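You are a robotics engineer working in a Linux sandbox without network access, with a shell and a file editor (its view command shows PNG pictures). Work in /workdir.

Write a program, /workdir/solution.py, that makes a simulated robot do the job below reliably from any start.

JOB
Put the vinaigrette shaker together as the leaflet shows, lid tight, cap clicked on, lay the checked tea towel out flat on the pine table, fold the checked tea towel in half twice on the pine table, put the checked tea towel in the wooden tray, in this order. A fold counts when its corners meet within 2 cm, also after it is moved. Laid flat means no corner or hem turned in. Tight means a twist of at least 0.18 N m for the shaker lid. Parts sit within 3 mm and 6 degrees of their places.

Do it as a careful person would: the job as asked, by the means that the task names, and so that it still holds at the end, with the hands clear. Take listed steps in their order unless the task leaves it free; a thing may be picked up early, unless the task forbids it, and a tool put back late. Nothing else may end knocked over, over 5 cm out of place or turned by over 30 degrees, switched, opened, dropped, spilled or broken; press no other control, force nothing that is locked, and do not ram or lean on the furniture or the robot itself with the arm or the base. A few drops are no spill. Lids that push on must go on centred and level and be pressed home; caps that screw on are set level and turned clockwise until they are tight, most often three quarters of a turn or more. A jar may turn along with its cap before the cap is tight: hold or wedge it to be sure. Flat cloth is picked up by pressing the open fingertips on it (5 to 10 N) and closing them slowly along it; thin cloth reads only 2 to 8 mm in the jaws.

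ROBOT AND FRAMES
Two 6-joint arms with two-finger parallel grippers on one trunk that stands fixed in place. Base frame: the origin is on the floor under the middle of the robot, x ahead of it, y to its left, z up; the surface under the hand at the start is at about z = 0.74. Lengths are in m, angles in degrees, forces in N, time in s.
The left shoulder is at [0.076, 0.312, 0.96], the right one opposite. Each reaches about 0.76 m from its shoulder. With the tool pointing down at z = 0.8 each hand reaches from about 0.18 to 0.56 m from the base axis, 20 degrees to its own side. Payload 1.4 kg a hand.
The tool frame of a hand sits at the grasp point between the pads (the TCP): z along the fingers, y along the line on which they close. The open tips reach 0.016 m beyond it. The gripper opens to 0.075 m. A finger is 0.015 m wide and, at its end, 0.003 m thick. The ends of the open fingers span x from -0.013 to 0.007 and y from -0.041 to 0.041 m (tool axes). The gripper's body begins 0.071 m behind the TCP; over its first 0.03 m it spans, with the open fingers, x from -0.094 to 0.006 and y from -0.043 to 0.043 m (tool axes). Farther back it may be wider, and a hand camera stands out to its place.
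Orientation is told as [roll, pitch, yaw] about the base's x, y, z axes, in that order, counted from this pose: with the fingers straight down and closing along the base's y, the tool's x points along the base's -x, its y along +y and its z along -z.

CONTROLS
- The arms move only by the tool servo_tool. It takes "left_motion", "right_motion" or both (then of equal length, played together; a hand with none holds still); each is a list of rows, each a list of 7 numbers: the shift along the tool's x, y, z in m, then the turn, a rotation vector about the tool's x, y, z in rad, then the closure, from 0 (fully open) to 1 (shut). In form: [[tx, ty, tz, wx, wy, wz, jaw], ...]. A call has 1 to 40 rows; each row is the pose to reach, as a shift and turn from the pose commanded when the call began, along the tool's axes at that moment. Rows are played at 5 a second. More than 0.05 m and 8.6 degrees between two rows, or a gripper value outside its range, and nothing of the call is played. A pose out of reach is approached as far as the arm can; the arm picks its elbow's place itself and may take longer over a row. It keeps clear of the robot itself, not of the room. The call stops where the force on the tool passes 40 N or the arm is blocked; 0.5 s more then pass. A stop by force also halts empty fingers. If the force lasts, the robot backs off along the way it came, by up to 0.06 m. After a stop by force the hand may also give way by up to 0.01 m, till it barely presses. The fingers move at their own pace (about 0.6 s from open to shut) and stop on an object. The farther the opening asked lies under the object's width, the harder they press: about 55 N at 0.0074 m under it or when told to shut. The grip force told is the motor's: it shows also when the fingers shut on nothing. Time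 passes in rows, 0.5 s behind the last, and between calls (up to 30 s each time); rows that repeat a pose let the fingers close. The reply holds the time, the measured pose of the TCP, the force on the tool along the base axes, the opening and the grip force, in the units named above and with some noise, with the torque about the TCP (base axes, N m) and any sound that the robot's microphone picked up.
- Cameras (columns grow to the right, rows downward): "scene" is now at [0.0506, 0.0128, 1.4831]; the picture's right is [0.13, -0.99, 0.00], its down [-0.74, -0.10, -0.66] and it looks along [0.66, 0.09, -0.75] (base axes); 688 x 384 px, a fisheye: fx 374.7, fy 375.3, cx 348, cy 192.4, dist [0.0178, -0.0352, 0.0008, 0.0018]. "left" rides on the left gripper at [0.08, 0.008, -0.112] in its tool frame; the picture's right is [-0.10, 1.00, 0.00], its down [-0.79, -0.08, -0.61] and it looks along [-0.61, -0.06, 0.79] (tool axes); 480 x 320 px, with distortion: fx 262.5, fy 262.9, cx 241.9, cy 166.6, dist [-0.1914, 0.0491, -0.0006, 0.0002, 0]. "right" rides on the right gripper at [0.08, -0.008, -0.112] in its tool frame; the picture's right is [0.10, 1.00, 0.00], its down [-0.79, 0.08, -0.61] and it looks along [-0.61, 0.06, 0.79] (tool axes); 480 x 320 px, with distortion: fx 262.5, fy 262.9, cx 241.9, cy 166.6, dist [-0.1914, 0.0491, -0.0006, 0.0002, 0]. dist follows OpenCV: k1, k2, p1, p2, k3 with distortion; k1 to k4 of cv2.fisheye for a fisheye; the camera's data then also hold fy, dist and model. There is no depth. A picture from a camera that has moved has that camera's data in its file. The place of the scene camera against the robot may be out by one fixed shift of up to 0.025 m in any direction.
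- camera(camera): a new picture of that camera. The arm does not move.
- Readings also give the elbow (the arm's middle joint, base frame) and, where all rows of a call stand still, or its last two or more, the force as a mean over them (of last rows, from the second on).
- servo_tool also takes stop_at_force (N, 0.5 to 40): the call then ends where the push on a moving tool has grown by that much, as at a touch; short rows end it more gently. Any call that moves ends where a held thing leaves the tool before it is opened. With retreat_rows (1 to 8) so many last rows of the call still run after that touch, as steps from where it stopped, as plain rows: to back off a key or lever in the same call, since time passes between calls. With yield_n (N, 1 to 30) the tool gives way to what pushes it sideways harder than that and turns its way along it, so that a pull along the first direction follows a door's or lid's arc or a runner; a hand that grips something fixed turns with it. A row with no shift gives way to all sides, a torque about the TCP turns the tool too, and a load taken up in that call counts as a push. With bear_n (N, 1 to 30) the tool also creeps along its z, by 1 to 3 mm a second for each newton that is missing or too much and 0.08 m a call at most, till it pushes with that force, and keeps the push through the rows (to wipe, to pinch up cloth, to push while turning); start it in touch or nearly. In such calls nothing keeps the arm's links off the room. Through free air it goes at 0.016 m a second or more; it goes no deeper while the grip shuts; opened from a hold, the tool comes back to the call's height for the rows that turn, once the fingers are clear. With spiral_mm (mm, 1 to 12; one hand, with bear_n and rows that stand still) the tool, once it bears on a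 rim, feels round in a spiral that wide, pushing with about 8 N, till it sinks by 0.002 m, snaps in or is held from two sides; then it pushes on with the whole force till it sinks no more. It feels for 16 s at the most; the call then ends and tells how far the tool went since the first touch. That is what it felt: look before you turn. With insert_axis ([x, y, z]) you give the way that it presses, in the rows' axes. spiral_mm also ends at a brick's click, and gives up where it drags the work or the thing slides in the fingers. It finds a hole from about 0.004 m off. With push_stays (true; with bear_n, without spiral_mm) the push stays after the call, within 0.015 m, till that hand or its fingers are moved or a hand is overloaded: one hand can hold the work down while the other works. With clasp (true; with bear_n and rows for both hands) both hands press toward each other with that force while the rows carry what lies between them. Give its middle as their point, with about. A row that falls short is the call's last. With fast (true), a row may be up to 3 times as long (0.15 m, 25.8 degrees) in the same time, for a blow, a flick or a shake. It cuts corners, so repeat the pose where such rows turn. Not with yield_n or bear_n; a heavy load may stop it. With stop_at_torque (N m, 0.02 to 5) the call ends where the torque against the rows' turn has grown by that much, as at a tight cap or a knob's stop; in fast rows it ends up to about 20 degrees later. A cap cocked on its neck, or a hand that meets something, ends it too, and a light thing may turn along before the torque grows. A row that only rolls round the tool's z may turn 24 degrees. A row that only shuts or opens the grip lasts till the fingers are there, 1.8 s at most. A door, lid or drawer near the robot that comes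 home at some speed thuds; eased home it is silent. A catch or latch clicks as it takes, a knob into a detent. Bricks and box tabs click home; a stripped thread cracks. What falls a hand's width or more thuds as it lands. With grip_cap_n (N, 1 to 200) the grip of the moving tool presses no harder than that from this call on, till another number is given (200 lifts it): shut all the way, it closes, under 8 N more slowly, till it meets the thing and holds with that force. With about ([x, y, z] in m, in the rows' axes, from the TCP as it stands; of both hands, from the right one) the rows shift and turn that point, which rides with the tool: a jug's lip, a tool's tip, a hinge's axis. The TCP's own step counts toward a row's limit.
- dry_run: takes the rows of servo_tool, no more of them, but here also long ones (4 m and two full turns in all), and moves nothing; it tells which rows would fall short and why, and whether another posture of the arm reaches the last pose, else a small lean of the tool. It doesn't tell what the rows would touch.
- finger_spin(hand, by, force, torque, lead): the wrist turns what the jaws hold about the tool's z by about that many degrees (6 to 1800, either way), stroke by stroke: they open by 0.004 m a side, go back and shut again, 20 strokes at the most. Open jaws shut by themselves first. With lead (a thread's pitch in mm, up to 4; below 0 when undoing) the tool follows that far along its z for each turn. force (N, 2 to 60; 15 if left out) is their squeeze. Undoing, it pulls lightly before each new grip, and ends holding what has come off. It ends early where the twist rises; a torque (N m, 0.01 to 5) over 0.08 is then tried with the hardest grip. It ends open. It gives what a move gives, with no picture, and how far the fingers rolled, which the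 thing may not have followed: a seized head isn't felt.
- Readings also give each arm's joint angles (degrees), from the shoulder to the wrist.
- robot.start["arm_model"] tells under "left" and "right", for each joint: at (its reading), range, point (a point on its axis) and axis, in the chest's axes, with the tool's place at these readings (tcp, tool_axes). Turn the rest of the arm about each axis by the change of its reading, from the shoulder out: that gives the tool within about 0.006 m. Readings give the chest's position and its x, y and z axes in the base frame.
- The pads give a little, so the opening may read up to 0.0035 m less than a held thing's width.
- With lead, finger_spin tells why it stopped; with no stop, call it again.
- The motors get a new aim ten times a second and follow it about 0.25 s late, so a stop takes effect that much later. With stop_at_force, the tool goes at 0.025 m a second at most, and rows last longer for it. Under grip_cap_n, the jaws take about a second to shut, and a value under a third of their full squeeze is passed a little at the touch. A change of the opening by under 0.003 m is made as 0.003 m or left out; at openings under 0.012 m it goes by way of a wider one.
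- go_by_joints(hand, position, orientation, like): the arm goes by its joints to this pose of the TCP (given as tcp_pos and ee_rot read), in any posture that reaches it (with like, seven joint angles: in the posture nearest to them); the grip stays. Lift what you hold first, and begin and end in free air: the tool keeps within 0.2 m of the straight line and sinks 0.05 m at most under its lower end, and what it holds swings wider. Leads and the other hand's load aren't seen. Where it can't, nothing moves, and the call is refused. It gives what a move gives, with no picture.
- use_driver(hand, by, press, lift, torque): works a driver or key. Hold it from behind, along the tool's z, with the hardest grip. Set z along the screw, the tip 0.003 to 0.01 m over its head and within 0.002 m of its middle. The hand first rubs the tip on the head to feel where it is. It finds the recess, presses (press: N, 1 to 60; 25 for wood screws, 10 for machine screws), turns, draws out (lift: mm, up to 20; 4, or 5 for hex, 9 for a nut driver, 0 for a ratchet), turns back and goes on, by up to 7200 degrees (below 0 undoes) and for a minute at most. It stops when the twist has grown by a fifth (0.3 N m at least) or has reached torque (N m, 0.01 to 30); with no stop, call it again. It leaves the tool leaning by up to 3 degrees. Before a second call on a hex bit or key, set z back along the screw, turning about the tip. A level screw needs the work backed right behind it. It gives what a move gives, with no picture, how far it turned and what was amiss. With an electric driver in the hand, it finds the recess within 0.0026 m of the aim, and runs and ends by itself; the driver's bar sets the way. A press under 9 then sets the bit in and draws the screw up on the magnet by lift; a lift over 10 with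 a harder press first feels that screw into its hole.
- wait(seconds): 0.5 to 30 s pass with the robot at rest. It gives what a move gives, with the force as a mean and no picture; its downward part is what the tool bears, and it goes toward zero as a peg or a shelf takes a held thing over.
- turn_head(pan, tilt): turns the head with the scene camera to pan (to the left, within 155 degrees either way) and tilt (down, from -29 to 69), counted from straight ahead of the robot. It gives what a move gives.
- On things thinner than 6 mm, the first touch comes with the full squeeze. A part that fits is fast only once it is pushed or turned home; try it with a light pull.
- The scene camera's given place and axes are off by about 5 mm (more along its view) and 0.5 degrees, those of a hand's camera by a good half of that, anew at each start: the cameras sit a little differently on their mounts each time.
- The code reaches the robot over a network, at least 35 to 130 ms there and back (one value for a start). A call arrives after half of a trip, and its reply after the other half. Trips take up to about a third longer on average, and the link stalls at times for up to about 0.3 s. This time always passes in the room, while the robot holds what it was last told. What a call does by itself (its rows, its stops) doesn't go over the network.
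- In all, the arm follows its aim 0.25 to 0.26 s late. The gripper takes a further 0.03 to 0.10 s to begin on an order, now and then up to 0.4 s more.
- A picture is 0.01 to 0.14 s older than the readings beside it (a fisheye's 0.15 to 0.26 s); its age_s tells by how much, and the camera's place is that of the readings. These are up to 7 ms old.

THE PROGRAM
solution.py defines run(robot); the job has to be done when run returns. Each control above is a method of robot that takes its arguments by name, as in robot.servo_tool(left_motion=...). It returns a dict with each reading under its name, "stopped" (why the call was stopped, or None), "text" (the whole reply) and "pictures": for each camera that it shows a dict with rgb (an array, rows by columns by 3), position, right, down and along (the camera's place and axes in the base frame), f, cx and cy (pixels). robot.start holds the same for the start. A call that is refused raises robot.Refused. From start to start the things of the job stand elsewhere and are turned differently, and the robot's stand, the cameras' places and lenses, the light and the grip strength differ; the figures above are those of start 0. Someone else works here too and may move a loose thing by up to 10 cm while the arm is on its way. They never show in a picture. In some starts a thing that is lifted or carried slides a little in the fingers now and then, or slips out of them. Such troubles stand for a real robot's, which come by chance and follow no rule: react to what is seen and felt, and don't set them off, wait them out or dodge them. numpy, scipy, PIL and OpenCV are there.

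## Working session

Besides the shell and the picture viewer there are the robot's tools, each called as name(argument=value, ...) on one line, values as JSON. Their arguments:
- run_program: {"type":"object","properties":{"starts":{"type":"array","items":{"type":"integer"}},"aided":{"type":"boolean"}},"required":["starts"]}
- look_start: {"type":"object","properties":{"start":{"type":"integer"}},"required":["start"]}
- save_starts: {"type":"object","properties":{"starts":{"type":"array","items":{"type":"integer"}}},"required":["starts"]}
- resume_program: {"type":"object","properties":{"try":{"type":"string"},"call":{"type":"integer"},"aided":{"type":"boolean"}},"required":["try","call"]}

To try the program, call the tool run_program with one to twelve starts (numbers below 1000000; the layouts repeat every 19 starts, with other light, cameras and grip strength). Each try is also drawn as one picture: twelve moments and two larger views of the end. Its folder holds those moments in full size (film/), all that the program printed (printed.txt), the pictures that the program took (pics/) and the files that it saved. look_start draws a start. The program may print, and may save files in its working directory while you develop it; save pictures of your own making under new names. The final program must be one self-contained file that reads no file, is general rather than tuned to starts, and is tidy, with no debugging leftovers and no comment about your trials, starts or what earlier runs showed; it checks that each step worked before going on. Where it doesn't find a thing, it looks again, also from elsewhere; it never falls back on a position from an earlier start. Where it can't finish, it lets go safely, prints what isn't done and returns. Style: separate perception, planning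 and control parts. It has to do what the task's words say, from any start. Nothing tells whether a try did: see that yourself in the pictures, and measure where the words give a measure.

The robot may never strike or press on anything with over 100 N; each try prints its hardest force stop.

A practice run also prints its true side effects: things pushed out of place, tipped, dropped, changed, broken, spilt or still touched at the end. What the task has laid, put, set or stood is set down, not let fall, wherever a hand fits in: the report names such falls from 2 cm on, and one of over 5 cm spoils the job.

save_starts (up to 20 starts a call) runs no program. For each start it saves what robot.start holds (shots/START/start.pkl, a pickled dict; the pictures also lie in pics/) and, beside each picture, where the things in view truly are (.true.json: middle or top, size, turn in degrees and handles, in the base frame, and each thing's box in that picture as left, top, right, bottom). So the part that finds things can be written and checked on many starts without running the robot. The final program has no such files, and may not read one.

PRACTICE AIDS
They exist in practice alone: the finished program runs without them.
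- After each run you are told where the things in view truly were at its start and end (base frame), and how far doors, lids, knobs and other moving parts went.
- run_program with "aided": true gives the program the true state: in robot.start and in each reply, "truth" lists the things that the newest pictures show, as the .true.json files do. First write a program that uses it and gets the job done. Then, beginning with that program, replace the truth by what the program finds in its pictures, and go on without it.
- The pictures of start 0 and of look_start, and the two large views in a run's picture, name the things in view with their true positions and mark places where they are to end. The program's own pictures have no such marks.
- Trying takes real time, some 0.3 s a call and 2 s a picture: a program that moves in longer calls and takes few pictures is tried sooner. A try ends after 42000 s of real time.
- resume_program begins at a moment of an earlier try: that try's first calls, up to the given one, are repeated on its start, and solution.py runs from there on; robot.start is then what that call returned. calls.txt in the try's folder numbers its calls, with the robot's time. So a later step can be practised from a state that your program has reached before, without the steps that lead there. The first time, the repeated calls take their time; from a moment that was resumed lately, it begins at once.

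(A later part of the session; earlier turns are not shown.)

```bash
cd /workdir/dev && cat src/52_shaker.py
```

```text
def holds(arm, kind):
    """Whether the opening is that of fingers which have a proper hold of this kind of part."""
    least, most = (0.023, 0.0276) if kind is CAP else (1.6 * kind.radius - 0.003, 2 * kind.radius + 0.004)
    return least < arm.opening < most


class PartHandler:
    """Finds, carries and sets down the shaker's parts with the left hand."""

    def __init__(self, rig, layout, views):
        self.rig, self.arm, self.layout = rig, rig.left, layout
        self.parts = find_parts((BOTTLE, STRAINER, LID, CAP), views, layout)
        self.held, self.taken_at = None, None

    def room(self, *without):
        return Room(self.layout, [part for kind, part in self.parts.items() if kind not in without])

    def shot(self):
        return Cues(self.rig.look(self.arm), self.layout)

    def shots_of(self, part):
        shots = []
        for pose in close_viewpoints(self.arm, part, self.room()):
            self.rig.travel(self.arm, pose, hold=3, gap=WIDEST)
            shots.append(self.shot())
        return shots

    def search(self, kind):
        """Yields where a part may be: where it was, then what views from near the board suggest, then views from all over."""
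        if kind in self.parts:
            yield self.parts.pop(kind)
        views, known = [], [part for part in self.parts.values() if part.pose.p[2] < TABLE + 0.05]
        for wide in (False, True):
            for pose in search_viewpoints(self.arm, self.layout.board, wide):
                self.rig.travel(self.arm, pose, hold=3)
                views.append(self.rig.look(self.arm))
            park(self.rig, self.arm)
            views.append(self.rig.look())
            for _ in range(4 if wide else 1):
                if part := find_parts([kind], views, self.layout, known).get(kind):
                    known.append(part)
                    yield part

    def locate(self, kind):
        """Measures a loose part from close by, and searches for it if it is not where it was."""
        fits = []
        for guess in self.search(kind):
            part, support = fit_any_way(guess, self.shots_of(guess), self.layout.board)
            trace("located", kind.name, support, part.middle, part.tilt, verdict(part))  #DBG
            fits.append((-support if support > 0.8 * kind.doubt else math.inf, part))
            if support > kind.doubt:
                break
        if (part := best(fits)) is None:
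            raise Trouble(f"the {kind.name} is not to be found")
        self.parts[kind] = part
        return part

    def grasp(self, kind, pose):
        """Takes hold of a part with the tool at this pose, after a last look at it."""
        rig, arm, part = self.rig, self.arm, self.parts[kind]
        if pose is None:
            raise Trouble(f"there is no way to take the {kind.name}")
        rig.travel(arm, pose.raised(0.04), hold=3, gap=gap_for(kind))
        spread = vec(4, 4, 4 if 60 < part.tilt < 120 else 2 if kind is SHAKER else 0.5, 1, 1)
        seen, support = fit_part(part, [self.shot()], spread, (8, 5, 3, 2))
        shift = at_height(seen.middle - part.middle, 0) * (support > 0.55 * kind.doubt)
        trace("last look", support, (seen.middle - part.middle) * 1000)  #DBG
        if support < (0.35 if part.fallen else 0.55 if part.tilt > 10 else 0.7) * kind.doubt or norm(shift) > 0.01:
            raise Trouble(f"the {kind.name} is no longer where it was")
        pose = pose.shifted(shift)
        rig.straight({arm: pose.raised(0.006)}, pace=0.012)
        rig.settle({arm: pose.raised(0.006)}, within=0.0025)
        rig.straight({arm: pose}, least=3)
        grip = grip_on(part, arm.pose.shifted(-shift))
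        rig.grip([arm], 2 * kind.radius, rows=7, hold=0, grip_cap_n=GRASPS[kind].force)
        rig.grip([arm], 0, hold=5)
        trace("gripped", arm.opening, (arm.pose.p - pose.p) * 1000)  #DBG
        if not holds(arm, kind):
            self.let_go(kind)
            raise Trouble(f"the {kind.name} is not in the fingers as it should be")
        self.held, self.taken_at = Part(kind, grip), pose
        del self.parts[kind]

    def pick(self, kind, pose):
        self.grasp(kind, pose)
        self.rig.straight({self.arm: self.arm.target.raised(0.04)}, pace=0.012)

    def in_hand(self, hand=None):
        return Part(self.held.kind, (hand or self.arm.pose).then(self.held.pose))

    def measure_held(self, shot):
        """Brings the place of the held part in the fingers up to date."""
        part = self.in_hand(shot.view.hand)
        seen, support = fit_held(part, shot)
        trace("held", support, shot.view.hand.to_local(seen.middle) * 1000, angle_between(seen.axis, part.axis), verdict(seen))  #DBG
        if support > 0.7 * part.kind.doubt:
            self.held = Part(part.kind, shot.view.hand.inverse().then(seen.pose))

    def carry(self, goal, target=None, roll=None):
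        """Brings the held part over its goal, which lies on the part `target` if one is given.

        Looks at both there and returns the tool's pose that sets it down.
        """
        kind, room = self.held.kind, self.room(target.kind) if target else self.room()
        pose = None
        for rise in (0.06 if target else 0.03, None):
            pose = plan_placing(self.arm, self.held.pose, goal, room, roll) or (None if target else pose)
            if pose is None:
                raise Trouble(f"there is no way to set the {kind.name} down")
            if rise is None:
                return pose
            roll = self.arm.joints_for(pose)[5]
            self.rig.travel(self.arm, overhead(self.arm, pose, pose.p[2] + rise), hold=3)
            shot = self.shot()
            self.measure_held(shot)
            if target:
                shot.hide(self.in_hand(shot.view.hand))
                seen, support = fit_part(target, [shot], vec(3, 3, 0.3, 0.1, 0.1), (8, 5, 3, 2))
                shift = at_height(seen.middle - target.middle, 0)
                trace("target", support, shift * 1000, verdict(seen))  #DBG
                if support < 0.6 * target.kind.doubt or norm(shift) > 0.01:
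                    raise Trouble(f"the {target.kind.name} is no longer where it was")
                goal = Part(kind, goal.pose.shifted(shift))

    def lower(self, pose, force, above=0.012):
        """Goes down through a pose till the tool bears on something. Returns its height over the pose."""
        rig, arm = self.rig, self.arm
        rig.straight({arm: pose.raised(above)}, pace=0.012)
        rig.settle({arm: pose.raised(above)})
        for height in np.arange(above - 0.004, -0.02, -0.004):
            rig.straight({arm: pose.raised(height)}, pace=0.004, free=False)
            if arm.force[2] > force:
                break
        trace("lowered", (arm.pose.p - pose.p) * 1000, arm.force)  #DBG
        return arm.pose.p[2] - pose.p[2]

    def push(self, force):
        """Presses straight down from where the tool bears."""
        arm = self.arm
        here = arm.target.raised(arm.pose.p[2] - arm.target.p[2]) if not arm.load.any() else arm.target
        self.rig.follow({arm: [here]}, push={arm: -UP * force}, least=4)
        if (lacking := force - arm.force[2]) > 4:
            self.rig.follow({arm: [here]}, push={arm: -UP * (force + min(lacking, 10))}, least=2, free=False)
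        trace("pushed", (arm.pose.p - here.p) * 1000, arm.force)  #DBG

    def slip_on(self, pose, above):
        """Lowers the held part over a neck; where it catches on the rim, tries a little aside."""
        for ahead, aside in ((0, 0), (1, 0), (-1, 0), (0, 1), (0, -1)):
            shift = at_height(pose.R @ vec(ahead, aside, 0), 0) * 0.0025
            if self.lower(pose.shifted(shift), 5, above) < 0.006:
                return
        raise Trouble(f"the {self.held.kind.name} catches on the rim")

    def let_go(self, kind):
        rig, arm = self.rig, self.arm
        if self.held:
            self.parts[kind], self.held = self.in_hand(), None
        rig.relax(arm)
        rig.grip([arm], gap_for(kind), rows=3)
        rig.straight({arm: leant_into_reach(arm, arm.target.backed(0.03).raised(0.015), 1) or arm.target}, pace=0.012)

    def put(self, goal, roll=None):
        """Sets the held part down on the table or the board."""
        self.lower(self.carry(goal, roll=roll), 4)
        part = self.in_hand()
        self.let_go(goal.kind)
        self.parts[goal.kind] = resting(part if goal.fallen else part_at(goal.kind, part.middle), at_height(part.middle, goal.surface()[:, 2].min()))

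    def upright(self, kind):
        """Measures a loose part, and first stands it up if it has fallen."""
        for _ in range(5):
            part = self.locate(kind)
            if not part.fallen:
                return part
            move = plan_raising(self.arm, part, self.room(kind))
            self.pick(kind, move and move.grasp)
            self.put(move.goal, self.arm.joints_for(move.placing)[5])
        raise Trouble(f"the {kind.name} does not stay upright")

    def put_back(self):
        """Sets the held part down on a free place: upright if that can be done, else as it was taken."""
        kind, room = self.held.kind, self.room()
        self.rig.travel(self.arm, overhead(self.arm, self.arm.target))
        try:
            self.put(standing(kind, next(sites(self.arm, room, self.in_hand()))))
        except Dropped:
            raise
        except Trouble:
            self.rig.travel(self.arm, self.taken_at.raised(0.03))
            self.lower(self.taken_at, 4)
            self.let_go(kind)


class ShakerJob(PartHandler):
    """Assembles the shaker; the right hand holds the bottle for the last twist."""

    TIGHT = 0.28

    def steps(self):
        return self.insert_strainer, self.start_lid, self.tighten_lid, self.fit_cap

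    def free_hands(self):
        """Sets down whatever is held, so that a step can be begun again."""
        with contextlib.suppress(Trouble):
            if self.rig.right.gap < WIDEST:
                self.release_bottle()
        for _ in range(2):
            with contextlib.suppress(Trouble):
                if self.held:
                    self.rig.grip([self.arm], 0, hold=5)
                if self.held and holds(self.arm, self.held.kind):
                    self.put_back()
        self.held = None
        withdraw(self.rig)

    def base(self, kind, leeway=math.inf):
        """The bottle with what is on it so far, standing level and freshly measured.

        It is moved to a good site if that is more than `leeway` off, or if it stands in the way to a fallen part.
        """
        for _ in range(3):
            base, room = self.upright(kind), self.room(kind)
            site = plan_stand(self.arm, room) if kind is SHAKER else next(sites(self.arm, room, base))
            if leeway < math.inf and any(part.fallen and norm((part.middle - base.middle)[:2]) < 0.1 for part in self.parts.values()):
                leeway = 0.02
            if base.tilt < 5 and norm(base.pose.p - site) < leeway:
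                return base
            self.pick(kind, plan_grasp(self.arm, base, room))
            self.put(standing(kind, site))
            leeway = math.inf
        raise Trouble(f"the {kind.name} does not stand")

    def join(self, base, part, whole):
        """Takes note that a part has become one with its base."""
        del self.parts[base.kind], self.parts[part.kind]
        self.parts[whole] = standing(whole, at_height(part.pose.p, base.pose.p[2]))

    def bring(self, seat, target, roll=None):
        """Fetches a part and returns the tool's pose that seats it, with the part held over that."""
        part = self.upright(seat.kind)
        self.pick(seat.kind, plan_grasp(self.arm, part, self.room(seat.kind)))
        return self.carry(seat, target, roll)

    def inspect(self, seat):
        """The part that was fitted to this seat, with how far it lies off: sideways and upward."""
        self.parts.pop(seat.kind, None)
        part, support = fit_part(seat, self.shots_of(seat), vec(6, 6, 5, 10, 10))
        offset = part.middle - seat.middle
        trace("inspected", seat.kind.name, support, offset * 1000, part.tilt, verdict(part))  #DBG
        if support < 0.85 * seat.kind.doubt:
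            raise Trouble(f"the {seat.kind.name} is not on the shaker")
        self.parts[seat.kind] = part
        return part, norm(offset[:2]), offset[2]

    def press(self, part, force, gap):
        """Presses a fitted part with the fingertips, one of them on its higher side."""
        arm = self.arm
        out = arm.outward(part.top)
        yaw = out + wrap(bearing(part.axis) + 90 - out, 180) * (part.tilt > 3)
        pose = reaching(arm, part.top, yaw).backed(0.016)
        self.rig.travel(arm, pose.raised(0.025), gap=gap, grip_cap_n=10)
        self.lower(pose, 4)
        self.push(force)
        self.rig.relax(arm)
        self.rig.straight({arm: pose.raised(0.03)}, pace=0.012)

    def take_off(self, part):
        """Lifts off a part that sits askew, so that the step can be begun again."""
        self.pick(part.kind, plan_grasp(self.arm, part, self.room(part.kind, BOTTLE, SHAKER)))
        raise Trouble(f"the {part.kind.name} does not go home")

    def press_home(self, seat, forces, gap):
        for force in (*forces, None):
            part, aside, above = self.inspect(seat)
            if aside < 0.004 and above < (0.0018 if force else 0.0035) and part.tilt < 5:
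                return part
            if force is None or aside > 0.01:
                self.take_off(part)
            self.press(part, force, gap)

    def insert_strainer(self):
        bottle = self.base(BOTTLE, 0.02)
        seat = standing(STRAINER, bottle.at(STRAINER_SEAT))
        self.lower(self.bring(seat, bottle), 5, above=0.017)
        self.let_go(STRAINER)
        self.join(bottle, self.press_home(seat, (14, 20, 25), 0.026), OPEN_SHAKER)

    def stroke(self, angle):
        """Turns the held lid clockwise, pressed so that the bottle does not turn along."""
        rig, arm = self.rig, self.arm
        self.push(18)
        z0 = arm.pose.p[2]  #DBG
        rig.follow({arm: screwing(arm, self.in_hand(arm.target).middle, angle) or [arm.target]}, push={arm: -UP * 18})
        trace("stroke", (arm.pose.p[2] - z0) * 1000, arm.q[5], arm.force, arm.torque)  #DBG

    def run_down(self):
        self.stroke(2 * STROKE)
        self.let_go(self.held.kind)

    def start_lid(self):
        bottle = self.base(OPEN_SHAKER, 0.5)
        seat = standing(LID, bottle.at(LID_SEAT + 1.5 * THREAD_PITCH))
        self.slip_on(self.bring(seat, bottle, -STROKE), 0.024)
        for _ in range(3):
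            self.run_down()
            lid, _, above = self.inspect(seat)
            if above < 0.003 and lid.tilt < 6:
                return self.join(bottle, lid, SHAKER)
            self.grasp(LID, screwing_grasp(self.arm, seat.at(GRASPS[LID].height), -1))
            self.stroke(-2 * STROKE)
        raise Trouble("the lid sits cocked")

    def take_by_lid(self):
        point = self.base(SHAKER).at(GRASPS[SHAKER].height + 0.002)
        self.grasp(SHAKER, screwing_grasp(self.arm, point))

    def tighten_lid(self):
        """Runs the lid down, then lifts the shaker to where the right hand can hold the bottle."""
        rig, left, right = self.rig, self.rig.left, self.rig.right
        self.take_by_lid()
        self.run_down()
        self.take_by_lid()
        rig.straight({left: left.target.raised(0.04)}, pace=0.012)
        rig.travel(left, screwing_grasp(left, MEETING))
        hold = bottle_hold(right, self.in_hand())
        rig.follow({right: [hold.backed(0.07).raised(0.06), hold.backed(0.07)]}, gap=WIDEST)
        rig.straight({right: hold}, pace=0.015)
        rig.grip([right], 0, hold=7, grip_cap_n=40)
        trace("holding", right.opening, right.force, left.force, left.torque, right.torque)  #DBG
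        if not holds(right, BOTTLE):
            raise Trouble("the right hand has not got hold of the bottle")
        tight = any(self.twist(regrip) for regrip in (False, True, True))
        self.release_bottle()
        self.put(standing(SHAKER, plan_stand(left, self.room())))
        if not tight:
            raise Trouble("the lid does not come tight")

    def twist(self, regrip):
        """Turns the lid in small steps against the right hand. Tells whether both felt it come tight."""
        rig, left, right = self.rig, self.rig.left, self.rig.right
        if regrip:
            rig.grip([left], WIDEST, rows=2)
            rig.follow({left: screwing(left, self.in_hand(left.target).middle, -STROKE - left.q[5])})
            rig.grip([left], 0, hold=7)
        idle = np.array([left.torque[2], -right.torque[2]])
        while poses := screwing(left, self.in_hand(left.target).middle, 5):
            rig.follow({left: poses}, free=False)
            twist = np.array([left.torque[2], -right.torque[2]]) - idle
            trace("twist", left.q[5], twist, level=1 if twist.max() > 0.15 else 2)  #DBG
            if twist.min() > self.TIGHT:
                rig.follow({left: screwing(left, self.in_hand(left.target).middle, -4)}, free=False)
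                return True
        return False

    def release_bottle(self):
        rig, right = self.rig, self.rig.right
        rig.grip([right], WIDEST, rows=3)
        rig.straight({right: right.target.backed(0.07)}, pace=0.015)
        rig.follow({right: [right.target.raised(0.06), parking(right)]})

    def fit_cap(self):
        shaker = self.base(SHAKER, 0.15)
        seat = standing(CAP, shaker.at(CAP_SEAT))
        self.slip_on(self.bring(seat, shaker), 0.02)
        self.rig.sounds.clear()
        for force in (12, 18, 24, 30):
            clicked = self.clicked()
            self.push(force)
            if clicked:
                break
        self.let_go(CAP)
        cap, aside, above = self.inspect(seat)
        if aside < 0.004 and not self.clicked():
            self.press(cap, 33, 0.0)
            cap, aside, above = self.inspect(seat)
        if aside > 0.006 or max(aside, above) > 0.003 and not self.clicked():
            self.take_off(cap)
        self.join(shaker, cap, SHAKER)

    def clicked(self):
        return any("snap" in sound or "click" in sound for sound in self.rig.sounds)
```

```bash
cd /workdir/dev && sed -n '/^\[3[0-9][0-9]\]/,/^\[568\]/p' ../runs/137_start210/trace.txt | grep -v "settle\| find " | cut -c1-150 | head -42; python3 - <<'E'
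from env import *
L=load_log('137_start210'); last=None
for v in L['views']:
    t=v.truth.get('shaker lid')
    s=t and tuple(np.round(t['centre'],2))
    if v.call>560 and v.fisheye and s!=last: print(v.call,s); last=s
E
python3 q.py 4 1.0 137_start208:78-99:h 137_start210:365-400:h
```

```text
[300] twist 28.76 [0.35 0.3 ]
[306] held 0.8443 [ 3.311  0.084 47.978] 2.214 err [-2.4 -3.1  2.3] t2/0
[310] lowered [0.276 0.157 3.106] [1.12 0.36 4.55]
[313] checkpoint fit_cap
[318] located shaker 0.9063 [0.381 0.455 0.811] 0.0002963 err [-1.1 -2.5  0.2] t0/0
[322] located cap 0.9929 [0.21  0.14  0.748] 7.092e-06 err [-1.5  0.4  0.5] t0/0
[325] last look 0.969 [-2.476 -0.599  0.148]
[332] gripped 0.0251 [ 8.12  -3.471  1.055]
[334]    > heard: thud | stopped in row 6 (left hand): the held thing left the tool; the commanded pose is now the measured one
[334] TROUBLE 670 stopped in row 6 (left hand): the held thing left  ['bring', 'carry', 'travel']
[342] located shaker 0.9236 [0.382 0.455 0.811] 0.0003459 err [-0.3 -2.3  0.2] t0/0
[356] located cap 0.7992 [0.26  0.166 0.749] 2.293e-05 err [-2.4  0.1 -0.4] t0/180
[358] last look 0.8083 [-0.027 -0.091  0.249]
[362] gripped 0.0256 [-1.98   0.184 -0.344]
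[366] held 0.7421 [-0.423 -0.254 12.501] 0.1683 err [-0.1 -1.9 -2.9] t1/180
[366] target 0.9161 [-0.886  0.294  0.   ] err [-1.2 -2.   0.3] t0/0
[373] lowered [-0.838  0.109  8.788] [ 0.96 -0.71  5.74]
[378] lowered [-1.669  1.395  8.882] [3.05 0.64 9.09]
[384] lowered [-1.39   0.84   8.594] [2.43 0.67 8.39]
[390] lowered [-1.28   0.063  8.701] [ 0.85 -0.14  6.28]
[397] lowered [-1.003  1.555  8.703] [1.93 0.16 6.7 ]
[397] TROUBLE 793 the cap catches on the rim ['slip_on']
[402] held 0.8846 [ 1.507 -0.001 23.016] 1.046 err [ -3.6   0.3 -13.1] t1/180
[411] lowered [  0.235   0.528 -12.361] [ 0.15 -0.86  5.03]
[421] located shaker 0.9223 [0.381 0.455 0.811] 0.0003663 err [-0.7 -2.2  0.3] t0/0
[425] located cap 0.8219 [0.363 0.14  0.749] 2.17e-05 err [-2.4 -0.4 -0.3] t0/179
[427] last look 0.8395 [-1.207 -1.1    0.261]
[431] gripped 0.0258 [-0.746  0.409 -0.471]
[435] held 0.7093 [-0.2   -0.269 11.583] 0.1326 err [-1.1 -3.5 -1.2] t1/180
[435] target 0.9088 [-0.361 -0.303  0.   ] err [-1.  -2.5  0.3] t0/0
[442] lowered [-0.153 -0.21  10.432] [1.41 0.02 6.77]
[450] lowered [-0.697  0.969 10.337] [1.69 0.02 7.5 ]
[456] lowered [-0.5    1.229 10.12 ] [2.42 0.37 9.08]
[462] lowered [-0.289  0.349 10.128] [ 0.99 -0.02  6.61]
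[469] lowered [ 0.69   0.829 10.132] [1.33 0.   6.3 ]
[469] TROUBLE 926 the cap catches on the rim ['slip_on']
[474] held 0.8109 [ 1.706  0.008 22.093] 1.257 err [ -4.2   0.6 -11.4] t2/179
[483] lowered [  2.258  -0.941 -11.03 ] [ 0.05 -0.75  6.06]
[493] located shaker 0.9204 [0.381 0.455 0.811] 0.0003304 err [-0.9 -2.1  0.2] t0/0
[497] located cap 0.8154 [0.373 0.137 0.749] 2.759e-05 err [-3.2  0.2 -0.3] t0/180
[499] last look 0.8396 [-0.643 -1.104  0.265]
[505] gripped 0.0259 [-0.64   2.253 -2.35 ]
568 (np.float64(0.38), np.float64(0.46), np.float64(0.86))
6
```

View /workdir/view/a.png

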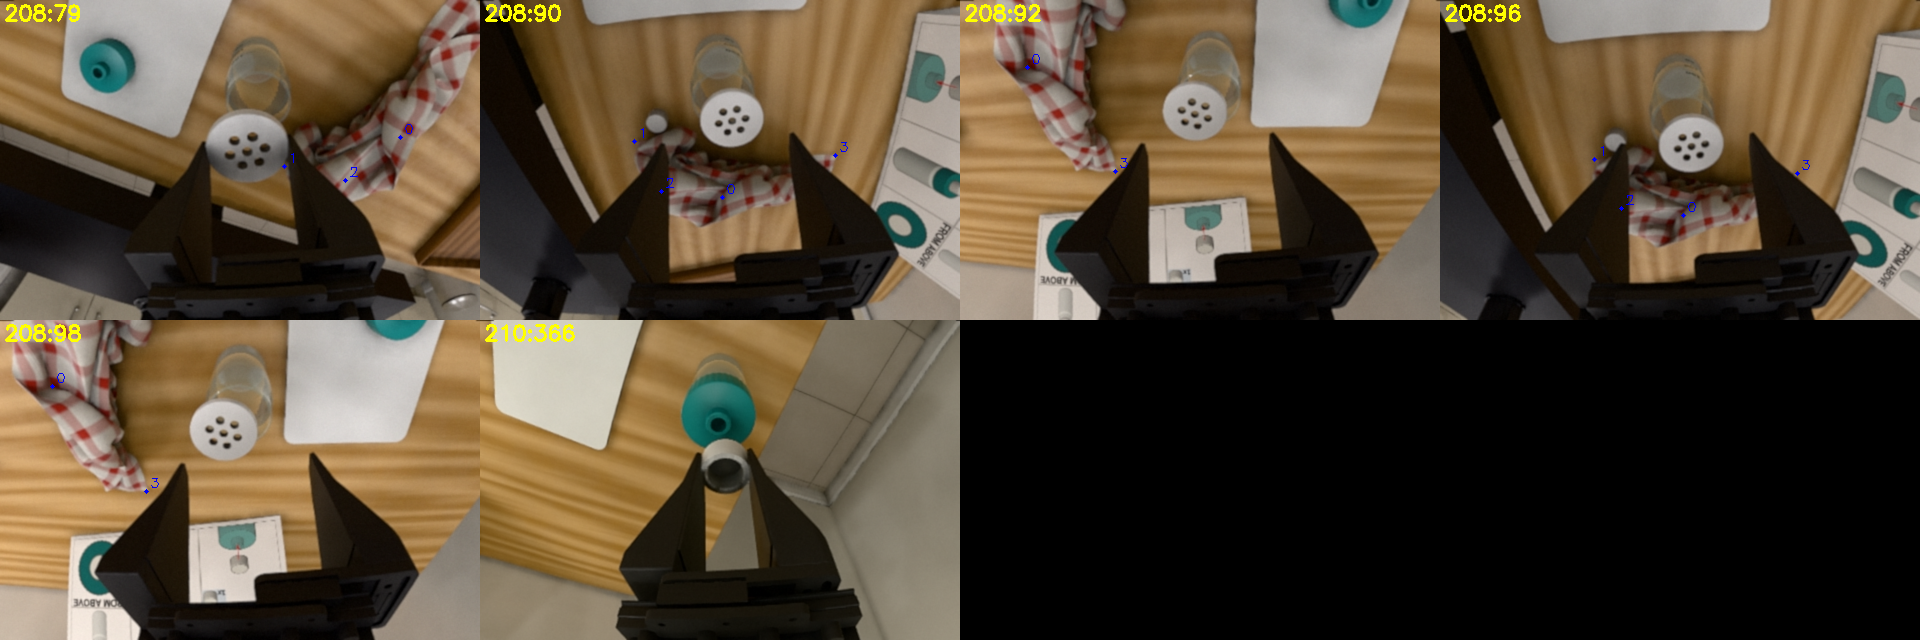

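```bash
cd /workdir/dev && cat src/24_parts.py | sed -n 1,260p; grep "heard" ../runs/137_start210/trace.txt | cut -c1-100 | tail -5;  python3 - <<'E'
from env import *
L=load_log('137_start210'); print([(v.call,int('shaker lid' in v.truth)) for v in L['views'] if v.call>560 and v.fisheye][:14])
E
```

```text
@dataclass(frozen=True)
class Kind:
    """A round part. Rings are (radius, height over its foot). A contour is a cue and the solids,
    each spanned by rings, inside whose joint outline that cue is high. Other contours may hold when
    it is `aloft` or has `fallen`, and then the `hollow` of this radius in its foot may show.
    `doubt` is the share of the contours that a picture has to bear out."""
    name: str
    rings: tuple
    contours: tuple
    doubt: float = 0.6
    holes: bool = False
    aloft: tuple = ()
    fallen: tuple = ()
    hollow: float = 0.0

    @property
    def tall(self):
        return self.height > 0.1

    @property
    def radius(self):
        return max(radius for radius, _ in self.rings)

    @property
    def height(self):
        return self.rings[-1][1]


def on_bottle(name, kind, seat):
    """The bottle with a part on it, made out by that part."""
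    def raised(rings):
        return tuple((radius, height + seat) for radius, height in rings)

    contours = tuple((cue, raised(rings)) for cue, rings in kind.contours)
    return Kind(name, BOTTLE.rings[:2] + raised(kind.rings), contours, 0.5, kind.holes, fallen=(BOTTLE.contours[0], contours[0]))


BOTTLE = Kind("bottle", ((0.028, 0.0), (0.028, 0.092), (0.0245, 0.1), (0.0245, 0.12)),
              (("glass", ((0.027, 0.0), (0.027, 0.094)), ((0.024, 0.1), (0.024, 0.119))), ("line", ((0.025, 0.119),))), 0.3)
LID_OUTLINE = ("teal", ((0.0277, 0.001), (0.0285, 0.0235), (0.009, 0.038)))
LID = Kind("lid", ((0.0295, 0.0), (0.0295, 0.023), (0.0095, 0.029), (0.0095, 0.038)),
           (LID_OUTLINE, ("hole", ((0.0053, 0.0365),))), fallen=(LID_OUTLINE,), hollow=0.0255)
STRAINER = Kind("strainer", ((0.019, 0.0), (0.0245, 0.008), (0.0245, 0.014)), (("light", ((0.0243, 0.014),)),), holes=True,
                fallen=(("pale", ((0.019, 0.0), (0.0243, 0.011), (0.0243, 0.014))),), hollow=0.0165)
CAP_RINGS = (0.0135, 0.0), (0.0135, 0.017)
CAP = Kind("cap", CAP_RINGS, (("light", ((0.013, 0.017),)),), aloft=(("plain", CAP_RINGS),), fallen=(("pale", CAP_RINGS),), hollow=0.0105)
STRAINER_SEAT, LID_SEAT, CAP_SEAT = 0.112, 0.103, 0.1295
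OPEN_SHAKER = on_bottle("bottle with the strainer", STRAINER, STRAINER_SEAT)
SHAKER = on_bottle("shaker", LID, LID_SEAT)
HOLE_CIRCLE, HOLE_RADIUS = 0.0105, 0.0025


def ring_points(rings, count=48):
    """Points on rings; a ring that is off the axis has its middle's x and y as further entries."""
    turns = np.linspace(0, 2 * np.pi, count, endpoint=False)
    return np.vstack([np.c_[r * np.cos(turns), r * np.sin(turns), np.full(count, h)] + (vec(middle, 0) if middle else 0)
                      for r, h, *middle in rings])


@dataclass
class Part:
    """A part with the pose of its foot; the pose's z is the part's axis."""
    kind: Kind
    pose: Pose

    @property
    def axis(self):
        return self.pose.R[:, 2]

    @property
    def tilt(self):
        return angle_between(self.axis, UP)

    @property
    def fallen(self):
        return self.tilt > 45

    @property
    def middle(self):
        return self.at(self.kind.height / 2)

    @property
    def top(self):
        return self.at(self.kind.height)

    def at(self, height):
        return self.pose.p + self.axis * height

    def surface(self):
        radii, heights = np.transpose(self.kind.rings)
        levels = np.linspace(0, self.kind.height, int(self.kind.height / 0.008) + 2)
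        return self.pose.to_base(ring_points(zip(np.interp(levels, heights, radii), levels), 24))

    def footprint(self, grid):
        mask = np.zeros(grid.shape, np.uint8)
        hull = cv2.convexHull(grid.cells(self.surface())[:, ::-1].round().astype(np.int32))
        return cv2.fillConvexPoly(mask, hull, 1) > 0


def part_at(kind, middle, axis=UP):
    return Part(kind, Pose(vec(middle) - axis * kind.height / 2, rotation_between(UP, axis)))


class Cues:
    """Images of a view in which the parts stand out, each with a mask of where it tells nothing."""

    def __init__(self, view, layout):
        colours = Colours(view)
        self.view, self.white = view, np.clip(colours.cloth * 1.25, 0, 1)
        red, green = colours.image[..., 0], colours.image[..., 1]
        teal = np.clip((green - red) / (green + red + 25) * 2, 0, 1)
        robot = grown(grown(colours.dark & (teal < 0.2), -5), 8)
        ground = view.on_level(np.indices(red.shape[::-1])[:, ::4, ::4].T, TABLE + 0.004)
        on_board = cv2.resize(layout.board.distance(ground), red.shape[::-1]) < 0
        cluttered = cv2.resize(layout.at(ground, ~layout.bare | grown(layout.heap, 4)), red.shape[::-1]) > 0.1
        tint = -colours.red - np.median(-colours.red[on_board]) if on_board.any() else 0
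        glass = np.where(on_board, tint / 0.08, colours.cloth / 0.45) * (teal < 0.3)
        light = green / colours.pine
        line = cv2.morphologyEx(np.log(colours.image[..., 2] + 10), cv2.MORPH_TOPHAT, disc(3))
        self.images = {"teal": teal, "light": light * 3, "hole": -np.log(light + 0.05),
                       "glass": np.clip(glass, -0.3, 1.3), "line": line * 3, "plain": self.white * (1 - teal)}
        self.images.update(dark=self.images["hole"], pale=self.white + light)
        self.blind = dict.fromkeys(self.images, robot)
        self.blind["plain"] = grown(grown(colours.dark & (self.white < 0.5) & (teal < 0.2), -3), 7)
        self.blind["glass"] = robot | cluttered | grown(on_board, 5) & ~grown(on_board, -5)

    def hide(self, part):
        """Takes what a part covers out of account."""
        hull = cv2.convexHull(self.view.project(part.surface()).round().astype(np.int32))
        covered = grown(cv2.fillConvexPoly(np.zeros(self.white.shape, np.uint8), hull, 1), 4)
        self.blind = {cue: mask | covered for cue, mask in self.blind.items()}

    def level(self, image, z):
        return self.view.from_above(image.astype(np.float32), SHELF, z)

    def weight(self, cue, z, reach=0):
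        """How much the cue counts in each cell of a level: more where the camera is near."""
        seen = grown(self.level(~self.blind[cue], z) > 0.95, -reach)
        return seen * np.minimum(0.3 / norm(SHELF.points(z) - self.view.pose.p), 1)


def outline_of(view, pose, rings, spacing=4.0):
    """Points, in the part's frame, on the outline of rings in a view, with their pixel normals."""
    points = ring_points(rings)
    pixels = view.project(pose.to_base(points))
    hull = cv2.convexHull(pixels.astype(np.float32), returnPoints=False)[:, 0]
    hull = np.append(hull, hull[0])
    marks = np.r_[0, np.cumsum(norm(np.diff(pixels[hull], axis=0)))]
    places = np.linspace(0, marks[-1], int(np.clip(marks[-1] / spacing, 8, 80)), endpoint=False)
    points = np.array([np.interp(places, marks, column) for column in points[hull].T]).T
    pixels = view.project(pose.to_base(points))
    along = unit(np.roll(pixels, -1, 0) - np.roll(pixels, 1, 0))
    return points, pixels, np.c_[along[:, 1], -along[:, 0]]


def joint_outline(view, pose, solids):
    """Like outline_of, less the points that another of the solids covers."""
    outlines, kept = [outline_of(view, pose, rings) for rings in solids], []
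    for outline in outlines:
        free = np.ones(len(outline[0]), bool)
        for _, pixels, normals in (other for other in outlines if other is not outline):
            free &= ((outline[1][:, None] - pixels) * normals).sum(-1).max(1) > 0
        kept.append([column[free] for column in outline])
    return [np.vstack(columns) for columns in zip(*kept)]


def shows_hollow(shot, part):
    return part.kind.hollow > 0 and part.axis @ unit(part.middle - shot.view.pose.p) > 0.33


def contours_in(shot, part):
    """A part's contours. The strainer's include its holes, turned as the picture shows them."""
    kind = part.kind
    contours = part.fallen and kind.fallen or part.pose.p[2] > TABLE + 0.03 and kind.aloft or kind.contours
    contours += (("dark", ((kind.hollow, 0.0),)),) * bool(shows_hollow(shot, part))
    if not kind.holes or 45 < part.tilt < 135:
        return contours
    plate = kind.height - 0.003 * part.fallen
    circle = ring_points([(HOLE_CIRCLE, plate)], 72)
    darkness = sample(shot.images["hole"], shot.view.project(part.pose.to_base(circle)))
    phase = np.angle(darkness @ np.exp(6j * np.arctan2(circle[:, 1], circle[:, 0])), deg=True) / 6
    middles = [np.zeros(2)] + [HOLE_CIRCLE * heading(phase + angle)[:2] for angle in range(0, 360, 60)]
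    return contours + tuple(("hole", ((HOLE_RADIUS, plate, *middle),)) for middle in middles)


def fit_part(part, shots, spread, reaches=(9, 6, 4, 3, 2), rests_on=None, bloom=1e-3):
    """Moves a part until its contours lie on the edges in the Cues `shots`.

    spread: how far it may shift (mm) along and turn (degrees) about its own axes. Each of
    several pictures may also slide by a pixel or two, for what the calibration has left, and
    the part may look larger or smaller by about `bloom` pixels.
    Returns the part and the share of its visible contours that the pictures bear out.
    """
    kind, middle = part.kind, UP * part.kind.height / 2
    spread = vec(spread, bloom, [1.5 if len(shots) > 1 else 1e-3] * 2 * len(shots))

    def posed(x):
        turn = rotation(vec(x[3:5], 0))
        return part.pose.then(Pose(x[:3] / 1000 + middle - turn @ middle, turn))

    def priors(x):
        if rests_on is None:
            return x / spread
        return vec(x / spread, (posed(x).to_base(ring_points(kind.rings))[:, 2].min() - rests_on) / 0.0004)

    def misses(x):
        pose, slides = posed(x), x[6:].reshape(-1, 2)
        return x[5] + np.concatenate([((shots[k].view.project(pose.to_base(points)) + slides[k] - found) * normals).sum(1)
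                                      for k, points, found, normals in edges])

    x = np.zeros(len(spread))
    for reach in reaches:
        edges, visible = [], 0
        for k, shot, (cue, *solids) in [(k, shot, contour) for k, shot in enumerate(shots)
                                        for contour in contours_in(shot, Part(kind, posed(x)))]:
            points, pixels, normals = joint_outline(shot.view, posed(x), solids)
            if cue == "hole" and (reach > 6 or np.ptp(pixels, axis=0).max() < 4.5):
                continue
            pixels = pixels + x[6:].reshape(-1, 2)[k]
            offsets, falls = steepest_fall(shot.images[cue], pixels, normals, min(reach, 3) if cue == "hole" else reach)
            found = pixels + normals * offsets[:, None]
            seen = shot.view.shows(found) & (sample(shot.blind[cue].astype(np.float32), found) < 0.1)
            good = seen & (falls > 0.12)
            if good.any():
                edges.append((k, points[good], found[good], normals[good]))
            visible += seen.sum()
        if sum(len(edge[1]) for edge in edges) < 8:
            return part, 0.0
        x = robust_fit(misses, priors, x, spread, max(reach / 4, 0.5), weight=0.6)
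    return Part(kind, posed(x)), np.exp(-(misses(x) / 1.5) ** 2).sum() / max(visible, 20)


def support_under(part, board):
    """The height of what the part's lowest point rests on."""
    if part.fallen:
        on_board = max(board.distance(part.at(share * part.kind.height)) for share in (0.17, 0.67)) < 0
    else:
        on_board = part.tilt < 7 and board.distance(part.middle) < 0.6 * part.kind.rings[0][0]
    return TABLE + BOARD_HEIGHT * on_board


def resting(part, place):
    """The part, shifted so that it rests on a place."""
    return Part(part.kind, part.pose.shifted(place - at_height(part.middle, part.surface()[:, 2].min())))


def fit_resting(part, shots, board, reaches=(9, 6, 4, 3)):
    """Fits a part that stands, leans or lies on the table or the board."""
    free = 25.0 if abs(board.distance(part.middle)) < part.kind.radius + 0.01 or part.tilt > 7 else 3.0
    part, _ = fit_part(part, shots, vec(15, 15, 15 if 60 < part.tilt < 120 else 4, free, free), reaches)
    if part.tilt < 7:
        part, free = part_at(part.kind, part.middle), 0.01
    return fit_part(part, shots, vec(5, 5, 5, free, free), (3, 2), support_under(part, board))


ATTITUDES = {STRAINER: (0, 179), CAP: (0, 90, 179), LID: (0, 90, 150)}


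[334]    > heard: thud | stopped in row 6 (left hand): the held thing left the tool; the commanded p
[786]    > heard: thud, thud, thud
[(568, 1), (569, 1), (583, 1), (605, 1), (607, 1), (629, 1), (631, 1), (633, 1), (638, 1), (640, 1), (642, 1), (650, 1), (673, 1), (701, 1)]
```

```bash
cd /workdir/dev && sed -n 260,300p src/24_parts.py; tail -8 ../runs/137_start210/trace.txt | cut -c1-200; python3 d1.py 137_start210 780 786 | cut -c1-200; grep -n "def withdraw" -A14 src/50_job.py; cat src/70_run.py; python3 - <<'E'
from env import *
L=load_log('137_start210'); print([(v.call,'vinaigrette shaker' in v.truth and v.truth['vinaigrette shaker']['tilt']) for v in L['views'] if v.call>700 and v.fisheye])
E
```

```text
def fit_any_way(part, shots, board):
    """Like fit_resting, but tries the other ways in which the part can lie where the pictures leave a doubt."""
    def merit(fit):
        return fit[1] + 0.1 * any(shows_hollow(shot, fit[0]) for shot in shots) + 0.03 * (fit is first and kind.tall)

    kind, first = part.kind, fit_resting(part, shots, board)
    guesses = [part_at(kind, part.middle, -part.axis)] if kind.tall and part.fallen or kind is BOTTLE and first[1] < 0.42 else []
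    if kind is STRAINER or part.fallen or first[1] < (0.9 if kind is CAP else 0.75):
        for tilt, way in itertools.product(ATTITUDES.get(kind, ()), range(0, 360, 45)):
            if 0 < tilt < 170 or not way:
                guess = part_at(kind, first[0].middle, rotation(heading(way) * tilt) @ UP)
                guesses.append(resting(guess, at_height(guess.middle, support_under(guess, board))))
    return max([first] + [fit_resting(guess, shots, board) for guess in guesses], key=merit)


def grip_on(part, hand):
    """A part's pose in the frame of a hand, once the flat pads have closed on it."""
    axis, middle, across = unit(hand.R.T @ part.axis * (1, 0, 1)), hand.to_local(part.middle) * (1, 0, 1), vec(0, 1, 0)
    return Pose(middle - axis * part.kind.height / 2, np.c_[np.cross(across, axis), across, axis])


def fit_held(part, shot):
    """Fits a part in the fingers, where it can slide along the pads and pivot between them."""
    spread, bloom = (vec(1.3, 0.7, 2.5, 1, 2), 1.5) if part.kind is CAP else (vec(4, 0.7, 4, 1.5, 6), 0.2)
    guesses = [Part(part.kind, part.pose.shifted(shot.view.hand.R[:, 2] * slid)) for slid in (0, 0.006)]
    fits = [fit_part(guess, [shot], spread, (8, 5, 3, 2), bloom=bloom) for guess in guesses]
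    return fits[int(fits[1][1] > fits[0][1] + 0.1)]


SHELF = Grid((0.17, 0.68), (-0.30, 0.58), 0.002)


def blurred(image, radius):
    return cv2.filter2D(image.astype(np.float32), -1, disc(radius) / np.float32(disc(radius).sum()))


def around(image, radius):
    """What lies at this radius from each cell, in twelve directions."""
    shifts = (np.c_[np.eye(2), radius * heading(angle)[:2]] for angle in range(0, 360, 30))
    return np.array([cv2.warpAffine(image, shift, image.shape[::-1]) for shift in shifts])
[778] carry 0.176 [(22, 11, -89, 0), (70, 70, -90, 0)]
[780] lower [(np.True_, 101, [21, 244, 0], {}), (np.True_, 91, [5, 7, 0], {2: [4, -2, 3], 3: [9, 0, 1]})]
[780] carry 0.133 [(14, 9, -93, 0), (69, 38, 4, 0)]
[782] over [16 25] [21 5] [-1 1] drag [-8 6] [[-4 -2] [18 1] [19 -2]] z [1 3 30 36] max 40
[782] carry 0.152 [(12, 12, -93, 0), (72, 71, -94, 0)]
[784] aim right [-26.7 -27.2 -16.  102.  -44.9  15.4]
[786]    > heard: thud, thud, thud
[786] aim left [  5.9 -15.8 -24.2  40.8 -14.2   4.1]
780 camera  | None open None None grip None None F None None 
781 servo_tool l:28r jaw [1.0, 1.0, 1.0, 1.0, 1.0, 1.0, 1.0] r:28r jaw [1.0, 1.0, 1.0, 1.0, 1.0, 1.0, 1.0] | 1601.0 open 0.003 0.0029 grip 56.8 14.0 F [1.5, -8.0, -0.9] [0.1, 7.2, 1.4] 
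782 camera  | None open None None grip None None F None None 
783 servo_tool r:3r jaw [0.0, 0.0, 0.0] | 1605.8 open 0.003 0.0738 grip 56.6 0.1 F [2.4, -1.0, -0.7] [0.6, 4.2, 9.6] 
784 servo_tool r:22r jaw [0.0, 0.0, 0.0, 0.0, 0.0, 0.0, 0.0] | 1610.8 open 0.003 0.0745 grip 57.3 0.0 F [1.5, -1.2, -0.6] [-2.6, 1.9, 0.9] 
785 servo_tool l:3r jaw [0.0, 0.0, 0.0] | 1612.3 open 0.075 0.0745 grip 0.0 0.1 F [0.6, -1.5, -1.0] [-1.9, 1.3, 0.7] 
786 servo_tool l:26r jaw [0.0, 0.0, 0.0, 0.0, 0.0, 0.0, 0.0] | 1618.1 open 0.075 0.0745 grip 0.0 0.1 F [2.1, 0.4, -1.6] [-1.3, 2.0, 0.0] 
19:def withdraw(rig):
20-    """Opens the hands, takes them up and parks them, from wherever a trouble has left them."""
21-    for arm in sorted(rig.arms, key=lambda arm: -arm.pose.p[2]):
22-        for _ in range(3):
23-            with contextlib.suppress(Trouble):
24-                if norm(arm.pose.p - parking(arm).p) > 0.03 or arm.gap < WIDEST:
25-                    rig.grip([arm], WIDEST)
26-                    rig.travel(arm, parking(arm))
27-                break
28-
29-
30-def calibrate(rig):
31-    """Calibrates arms and cameras. Returns the table's layout and the views of the board."""
32-    park(rig)
33-    rig.call("turn_head", pan=0, tilt=58)


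def repeated(rig, step, recover, tries):
    """Does a step, and after a setback recovers and begins it again."""
    while tries and rig.has_time(-700):
        try:
            return step()
        except SETBACKS as trouble:
            report(trouble)
            recover()
            tries -= 1
    raise GaveUp("a step keeps failing")


def stages(rig):
    """Does the job, and yields the name of each stage as it is begun."""
    yield STAGES[0]
    layout, views = repeated(rig, lambda: calibrate(rig), lambda: withdraw(rig), 3)
    shaker = ShakerJob(rig, layout, views)
    PARTS[0] = shaker.parts  #DBG
    for step in shaker.steps():
        checkpoint(step.__name__, rig, (layout, shaker.parts))  #DBG
        repeated(rig, step, shaker.free_hands, 6)
    withdraw(rig)
    rig.look(); trace("shaker", round(rig.time), truths("lid", "cap"), level=0)  #DBG
    spreader = Spreader(rig, layout, shaker.parts.values())
    for attempt in itertools.count():
        yield STAGES[1]
        sheet = spreader.spread(anew=attempt > 0)
        first, second, stower = (kind(rig, layout, shaker.parts.values(), sheet.phase) for kind in (FirstFold, SecondFold, Stower))
        set_layers()  #DBG
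        trace("flat", round(rig.time), terse(mm(C()[:, 2] - TABLE), *sides()[1:8:2]), level=0)  #DBG
        with contextlib.suppress(*SETBACKS):
            yield STAGES[2]
            sheet = second.persist(second.fold, first.persist(first.fold, sheet, OPEN), HALVED)
            yield STAGES[3]
            stower.persist(stower.stow, sheet, QUARTERED)
            break
    yield STAGES[4]
    repeated(rig, stower.restore_board, stower.free_hands, 2)


STAGES = ("put the shaker together", "lay the towel out flat", "fold the towel twice", "put the towel in the tray",
          "see that the board is in its place")


def run(robot):
    rig, stage = Rig(robot), STAGES[0]
    try:
        for stage in stages(rig):
            print(f"Next: {stage}.")
    except GaveUp as reason:
        print(f"Stopped, as {reason}. Not done: {'; '.join(STAGES[STAGES.index(stage):])}.")
    else:
        print("The job is done.")
    finally:
        withdraw(rig)
[(701, 0), (703, 0), (711, 0), (764, 0), (766, 0), (771, 0), (773, 0), (778, 0), (780, 0)]
```

```bash
cd /workdir/dev && grep -n "def travel" -A22 src/40_control.py; grep -n "^def overhead" -A16 src/30_planning.py; grep -n "^def park" -A12 src/*.py; grep -n "^class Room" -A60 src/30_planning.py; grep -n "^def awkwardness" -A22 src/30_planning.py; grep -n "def check_aim" -A14 src/40_control.py
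```

```text
283:    def travel(self, arm, pose, height=OVERHEAD, **options):
284-        """Goes up, over everything at this height, and down to a pose; short ways stay as low as their ends."""
285-        if norm((pose.p - arm.target.p)[:2]) < 0.02:
286-            height = max(pose.p[2], arm.target.p[2])
287-        if arm.target.p[2] < height - 0.02:
288-            top = overhead(arm, arm.target, height)
289-            self.straight({arm: top}, hold=0)
290-        self.follow({arm: [overhead(arm, pose, height), pose]}, **options)
111:def overhead(arm, pose, height=OVERHEAD):
112-    """The pose, raised to a height at which the hand passes over everything."""
113-    raised = Pose(at_height(pose.p, max(pose.p[2], height)), pose.R)
114-    return leant_into_reach(arm, raised) or reaching(arm, raised.p)
115-
116-
117-def parking(arm):
118-    return Pose(vec(0.2, 0.5 * arm.side, 1.0), tool_axes(40 * arm.side, 10))
119-
120-
121-def board_viewpoints(arm, board):
122-    """Poses, high over the parts, from which a hand's camera sees the board in varied ways."""
123-    x, y = board.centre
124-    if arm.side > 0:
125-        places = [(0.24, y + 0.02, 0.94, 0), (x - 0.02, y + 0.09, 0.94, -80), (0.44, y - 0.02, 0.95, -110),
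126-                  (x - 0.02, y - 0.09, 0.94, 75), (0.26, y - 0.17, 0.97, 40), (0.40, y - 0.2, 0.96, 70)]
127-    else:
src/30_planning.py:117:def parking(arm):
src/30_planning.py-118-    return Pose(vec(0.2, 0.5 * arm.side, 1.0), tool_axes(40 * arm.side, 10))
src/30_planning.py-119-
src/30_planning.py-120-
src/30_planning.py-121-def board_viewpoints(arm, board):
src/30_planning.py-122-    """Poses, high over the parts, from which a hand's camera sees the board in varied ways."""
src/30_planning.py-123-    x, y = board.centre
src/30_planning.py-124-    if arm.side > 0:
src/30_planning.py-125-        places = [(0.24, y + 0.02, 0.94, 0), (x - 0.02, y + 0.09, 0.94, -80), (0.44, y - 0.02, 0.95, -110),
src/30_planning.py-126-                  (x - 0.02, y - 0.09, 0.94, 75), (0.26, y - 0.17, 0.97, 40), (0.40, y - 0.2, 0.96, 70)]
src/30_planning.py-127-    else:
src/30_planning.py-128-        places = [(0.23, y - 0.17, 0.96, 25), (0.26, y - 0.24, 0.94, 65), (0.36, y - 0.20, 0.95, 95),
src/30_planning.py-129-                  (0.42, y - 0.27, 0.93, 125), (0.34, y - 0.36, 0.98, 90)]
--
src/50_job.py:15:def park(rig, *arms):
src/50_job.py-16-    rig.follow({arm: [parking(arm)] for arm in arms or rig.arms}, pace=0.04, gap=WIDEST)
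src/50_job.py-17-
src/50_job.py-18-
src/50_job.py-19-def withdraw(rig):
src/50_job.py-20-    """Opens the hands, takes them up and parks them, from wherever a trouble has left them."""
src/50_job.py-21-    for arm in sorted(rig.arms, key=lambda arm: -arm.pose.p[2]):
src/50_job.py-22-        for _ in range(3):
src/50_job.py-23-            with contextlib.suppress(Trouble):
src/50_job.py-24-                if norm(arm.pose.p - parking(arm).p) > 0.03 or arm.gap < WIDEST:
src/50_job.py-25-                    rig.grip([arm], WIDEST)
src/50_job.py-26-                    rig.travel(arm, parking(arm))
src/50_job.py-27-                break
41:class Room:
42-    """What a gripper has to keep clear of. `hard` is the same without the heaped towel."""
43-
44-    def __init__(self, layout, parts, heap=True):
45-        heights = layout.heights * (layout.heights > BOARD_HEIGHT)
46-        if heap:
47-            depth = WORKTOP.cell * ndimage.distance_transform_edt(layout.heap)
48-            heights = np.maximum(heights, np.minimum(2 * depth, 0.075))
49-        self.layout, self.hard = layout, Room(layout, parts, False) if heap else self
50-        points = np.vstack([WORKTOP.points(TABLE + heights)[heights > 0]] + [part.surface() for part in parts])
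51-        self.tree, self.plan = cKDTree(points), cKDTree(points[:, :2])
52-
53-    def distance(self, points):
54-        """How far the nearest of the points is from anything but the table, up to 3 cm."""
55-        return min(self.tree.query(points, distance_upper_bound=0.03)[0].min(), platform_gaps(points).min(), 0.03)
56-
57-    def clearance(self, pose, gap):
58-        """The same for a gripper. Its fingertips may come near the table, the rest of it not."""
59-        local = gripper_points(gap)
60-        points = pose.to_base(local)
61-        over = points[:, 2] - TABLE - BOARD_HEIGHT * (self.layout.board.distance(points) < 0)
62-        return min(self.distance(points), (over + 0.008 * (local[:, 2] > -0.01)).min())
63-
64-    def elbow_room(self, places):
65-        """The level distance of places from the nearest thing."""
66-        return self.plan.query(np.asarray(places)[..., :2])[0]
67-
68-
69-def body_gaps(balls):
70-    """How much room an arm's balls have before the robot keeps them from its own platform and trunk."""
71-    x, y, z = balls.T
72-    beyond = np.array([[x - 0.181, z - 0.854], [x, abs(y) - 0.2]])
73-    return np.linalg.norm(np.maximum(beyond, 0), axis=1).min(0) - Chain.RADII
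74-
75-
76-def arm_gaps(postures):
77-    """The room between the two arms at {arm: joint angles}: for each ball of one, and for the grippers' bodies."""
78-    these, those = (arm.chain.balls(q) for arm, q in postures.items())
79-    this, that = (arm.chain.forward(q) for arm, q in postures.items())
80-    points = that.to_local(this.to_base(SNUG_POINTS))
81-    beyond = [abs(points - np.mean(box, 1)) - np.ptp(box, axis=1) / 2 for box in SNUG_BOXES]
82-    bodies = [(norm(np.maximum(each, 0)) + np.minimum(each.max(1), 0)).min() for each in beyond]
83-    return vec((norm(these[:, None] - those) - Chain.RADII[:, None] - Chain.RADII).min(0), bodies)
84-
85-
86-def arm_gap(arms, poses):
87-    """The least room between the two arms at {arm: Pose}; an arm that is not named stays where it is."""
88-    return arm_gaps({arm: arm.joints_for(poses[arm]) if arm in poses else arm.goal for arm in arms}).min()
89-
90-
91-def leant_into_reach(arm, pose, margin=5, about=None):
92-    """The pose, leant about its TCP or another point no more than it takes for the arm to reach it; or None."""
93-    side = np.cross(heading(arm.outward(pose.p)), UP)
94-    for lean in sorted(range(-39, 121, 3), key=abs):
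95-        leant = pose.turned(rotation(side * lean), pose.p if about is None else about)
96-        if arm.margin(leant) > margin:
97-            return leant
98-    return None
99-
100-
101-def reaching(arm, point, yaw=None, lean=0.0):
177:def awkwardness(arm, pose, room, gap, rise=0.04, sink=0.0):
178-    """The cost of a pose that is come at from above, and aimed under by `sink` to press; infinite where it can't be used."""
179-    poses = (pose, pose.raised(rise))
180-    margin = min(arm.margin(each) for each in poses)
181-    clearance = min(room.clearance(each, gap) for each in poses) if margin > 3 else 0
182-    if clearance < 0.005:
183-        return math.inf
184-    q = arm.joints_for(pose)
185-    spare = body_gaps(arm.chain.balls(q) - UP * sink).min()
186-    if spare < -0.004:
187-        return math.inf
188-    return 3 * max(1 - margin / 15, 0) + 4 * max(1 - clearance / 0.02, 0) + 6 * max(1 - spare / (0.03 - 0.7 * sink), 0) + abs(q[5]) / 120
189-
190-
191-def grasp_cost(arm, pose, room, kind):
192-    """The same for taking a part. As a last resort, the fingers may push the heaped towel aside."""
193-    cost = awkwardness(arm, pose, room, gap_for(kind))
194-    return cost if cost < math.inf else 12 + awkwardness(arm, pose, room.hard, gap_for(kind))
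195-
196-
197-def best(options):
198-    """The choice of the cheapest (cost, choice), or None if none can be used."""
199-    cost, choice = min(options, key=lambda option: option[0], default=(math.inf, None))
73:    def check_aim(self):
74-        """Long moves magnify small errors. Where the joints trail by more than friction explains, the aim is set right."""
75-        aim = self.q + self.lead(self.q, self.course) + self.chain.deflection(self.q, self.load)
76-        if abs(self.aim - aim).max() > 3 and norm(self.force + self.load) < 5:
77-            trace("aim", self.name, (self.aim - aim).round(1))  #DBG
78-            self.aim = aim
79-            self.unsure[:] = True
80-
81-    def lose_aim(self):
82-        """The robot has set a new aim by itself: it is guessed from the force on the tool."""
83-        self.aim = self.q + self.chain.deflection(self.q, -self.force * (norm(self.force) > 4))
84-        self.goal = self.q.copy()
85-        self.course, self.load = np.zeros(6), np.zeros(3)
86-        self.unsure[:] = True
87-
```

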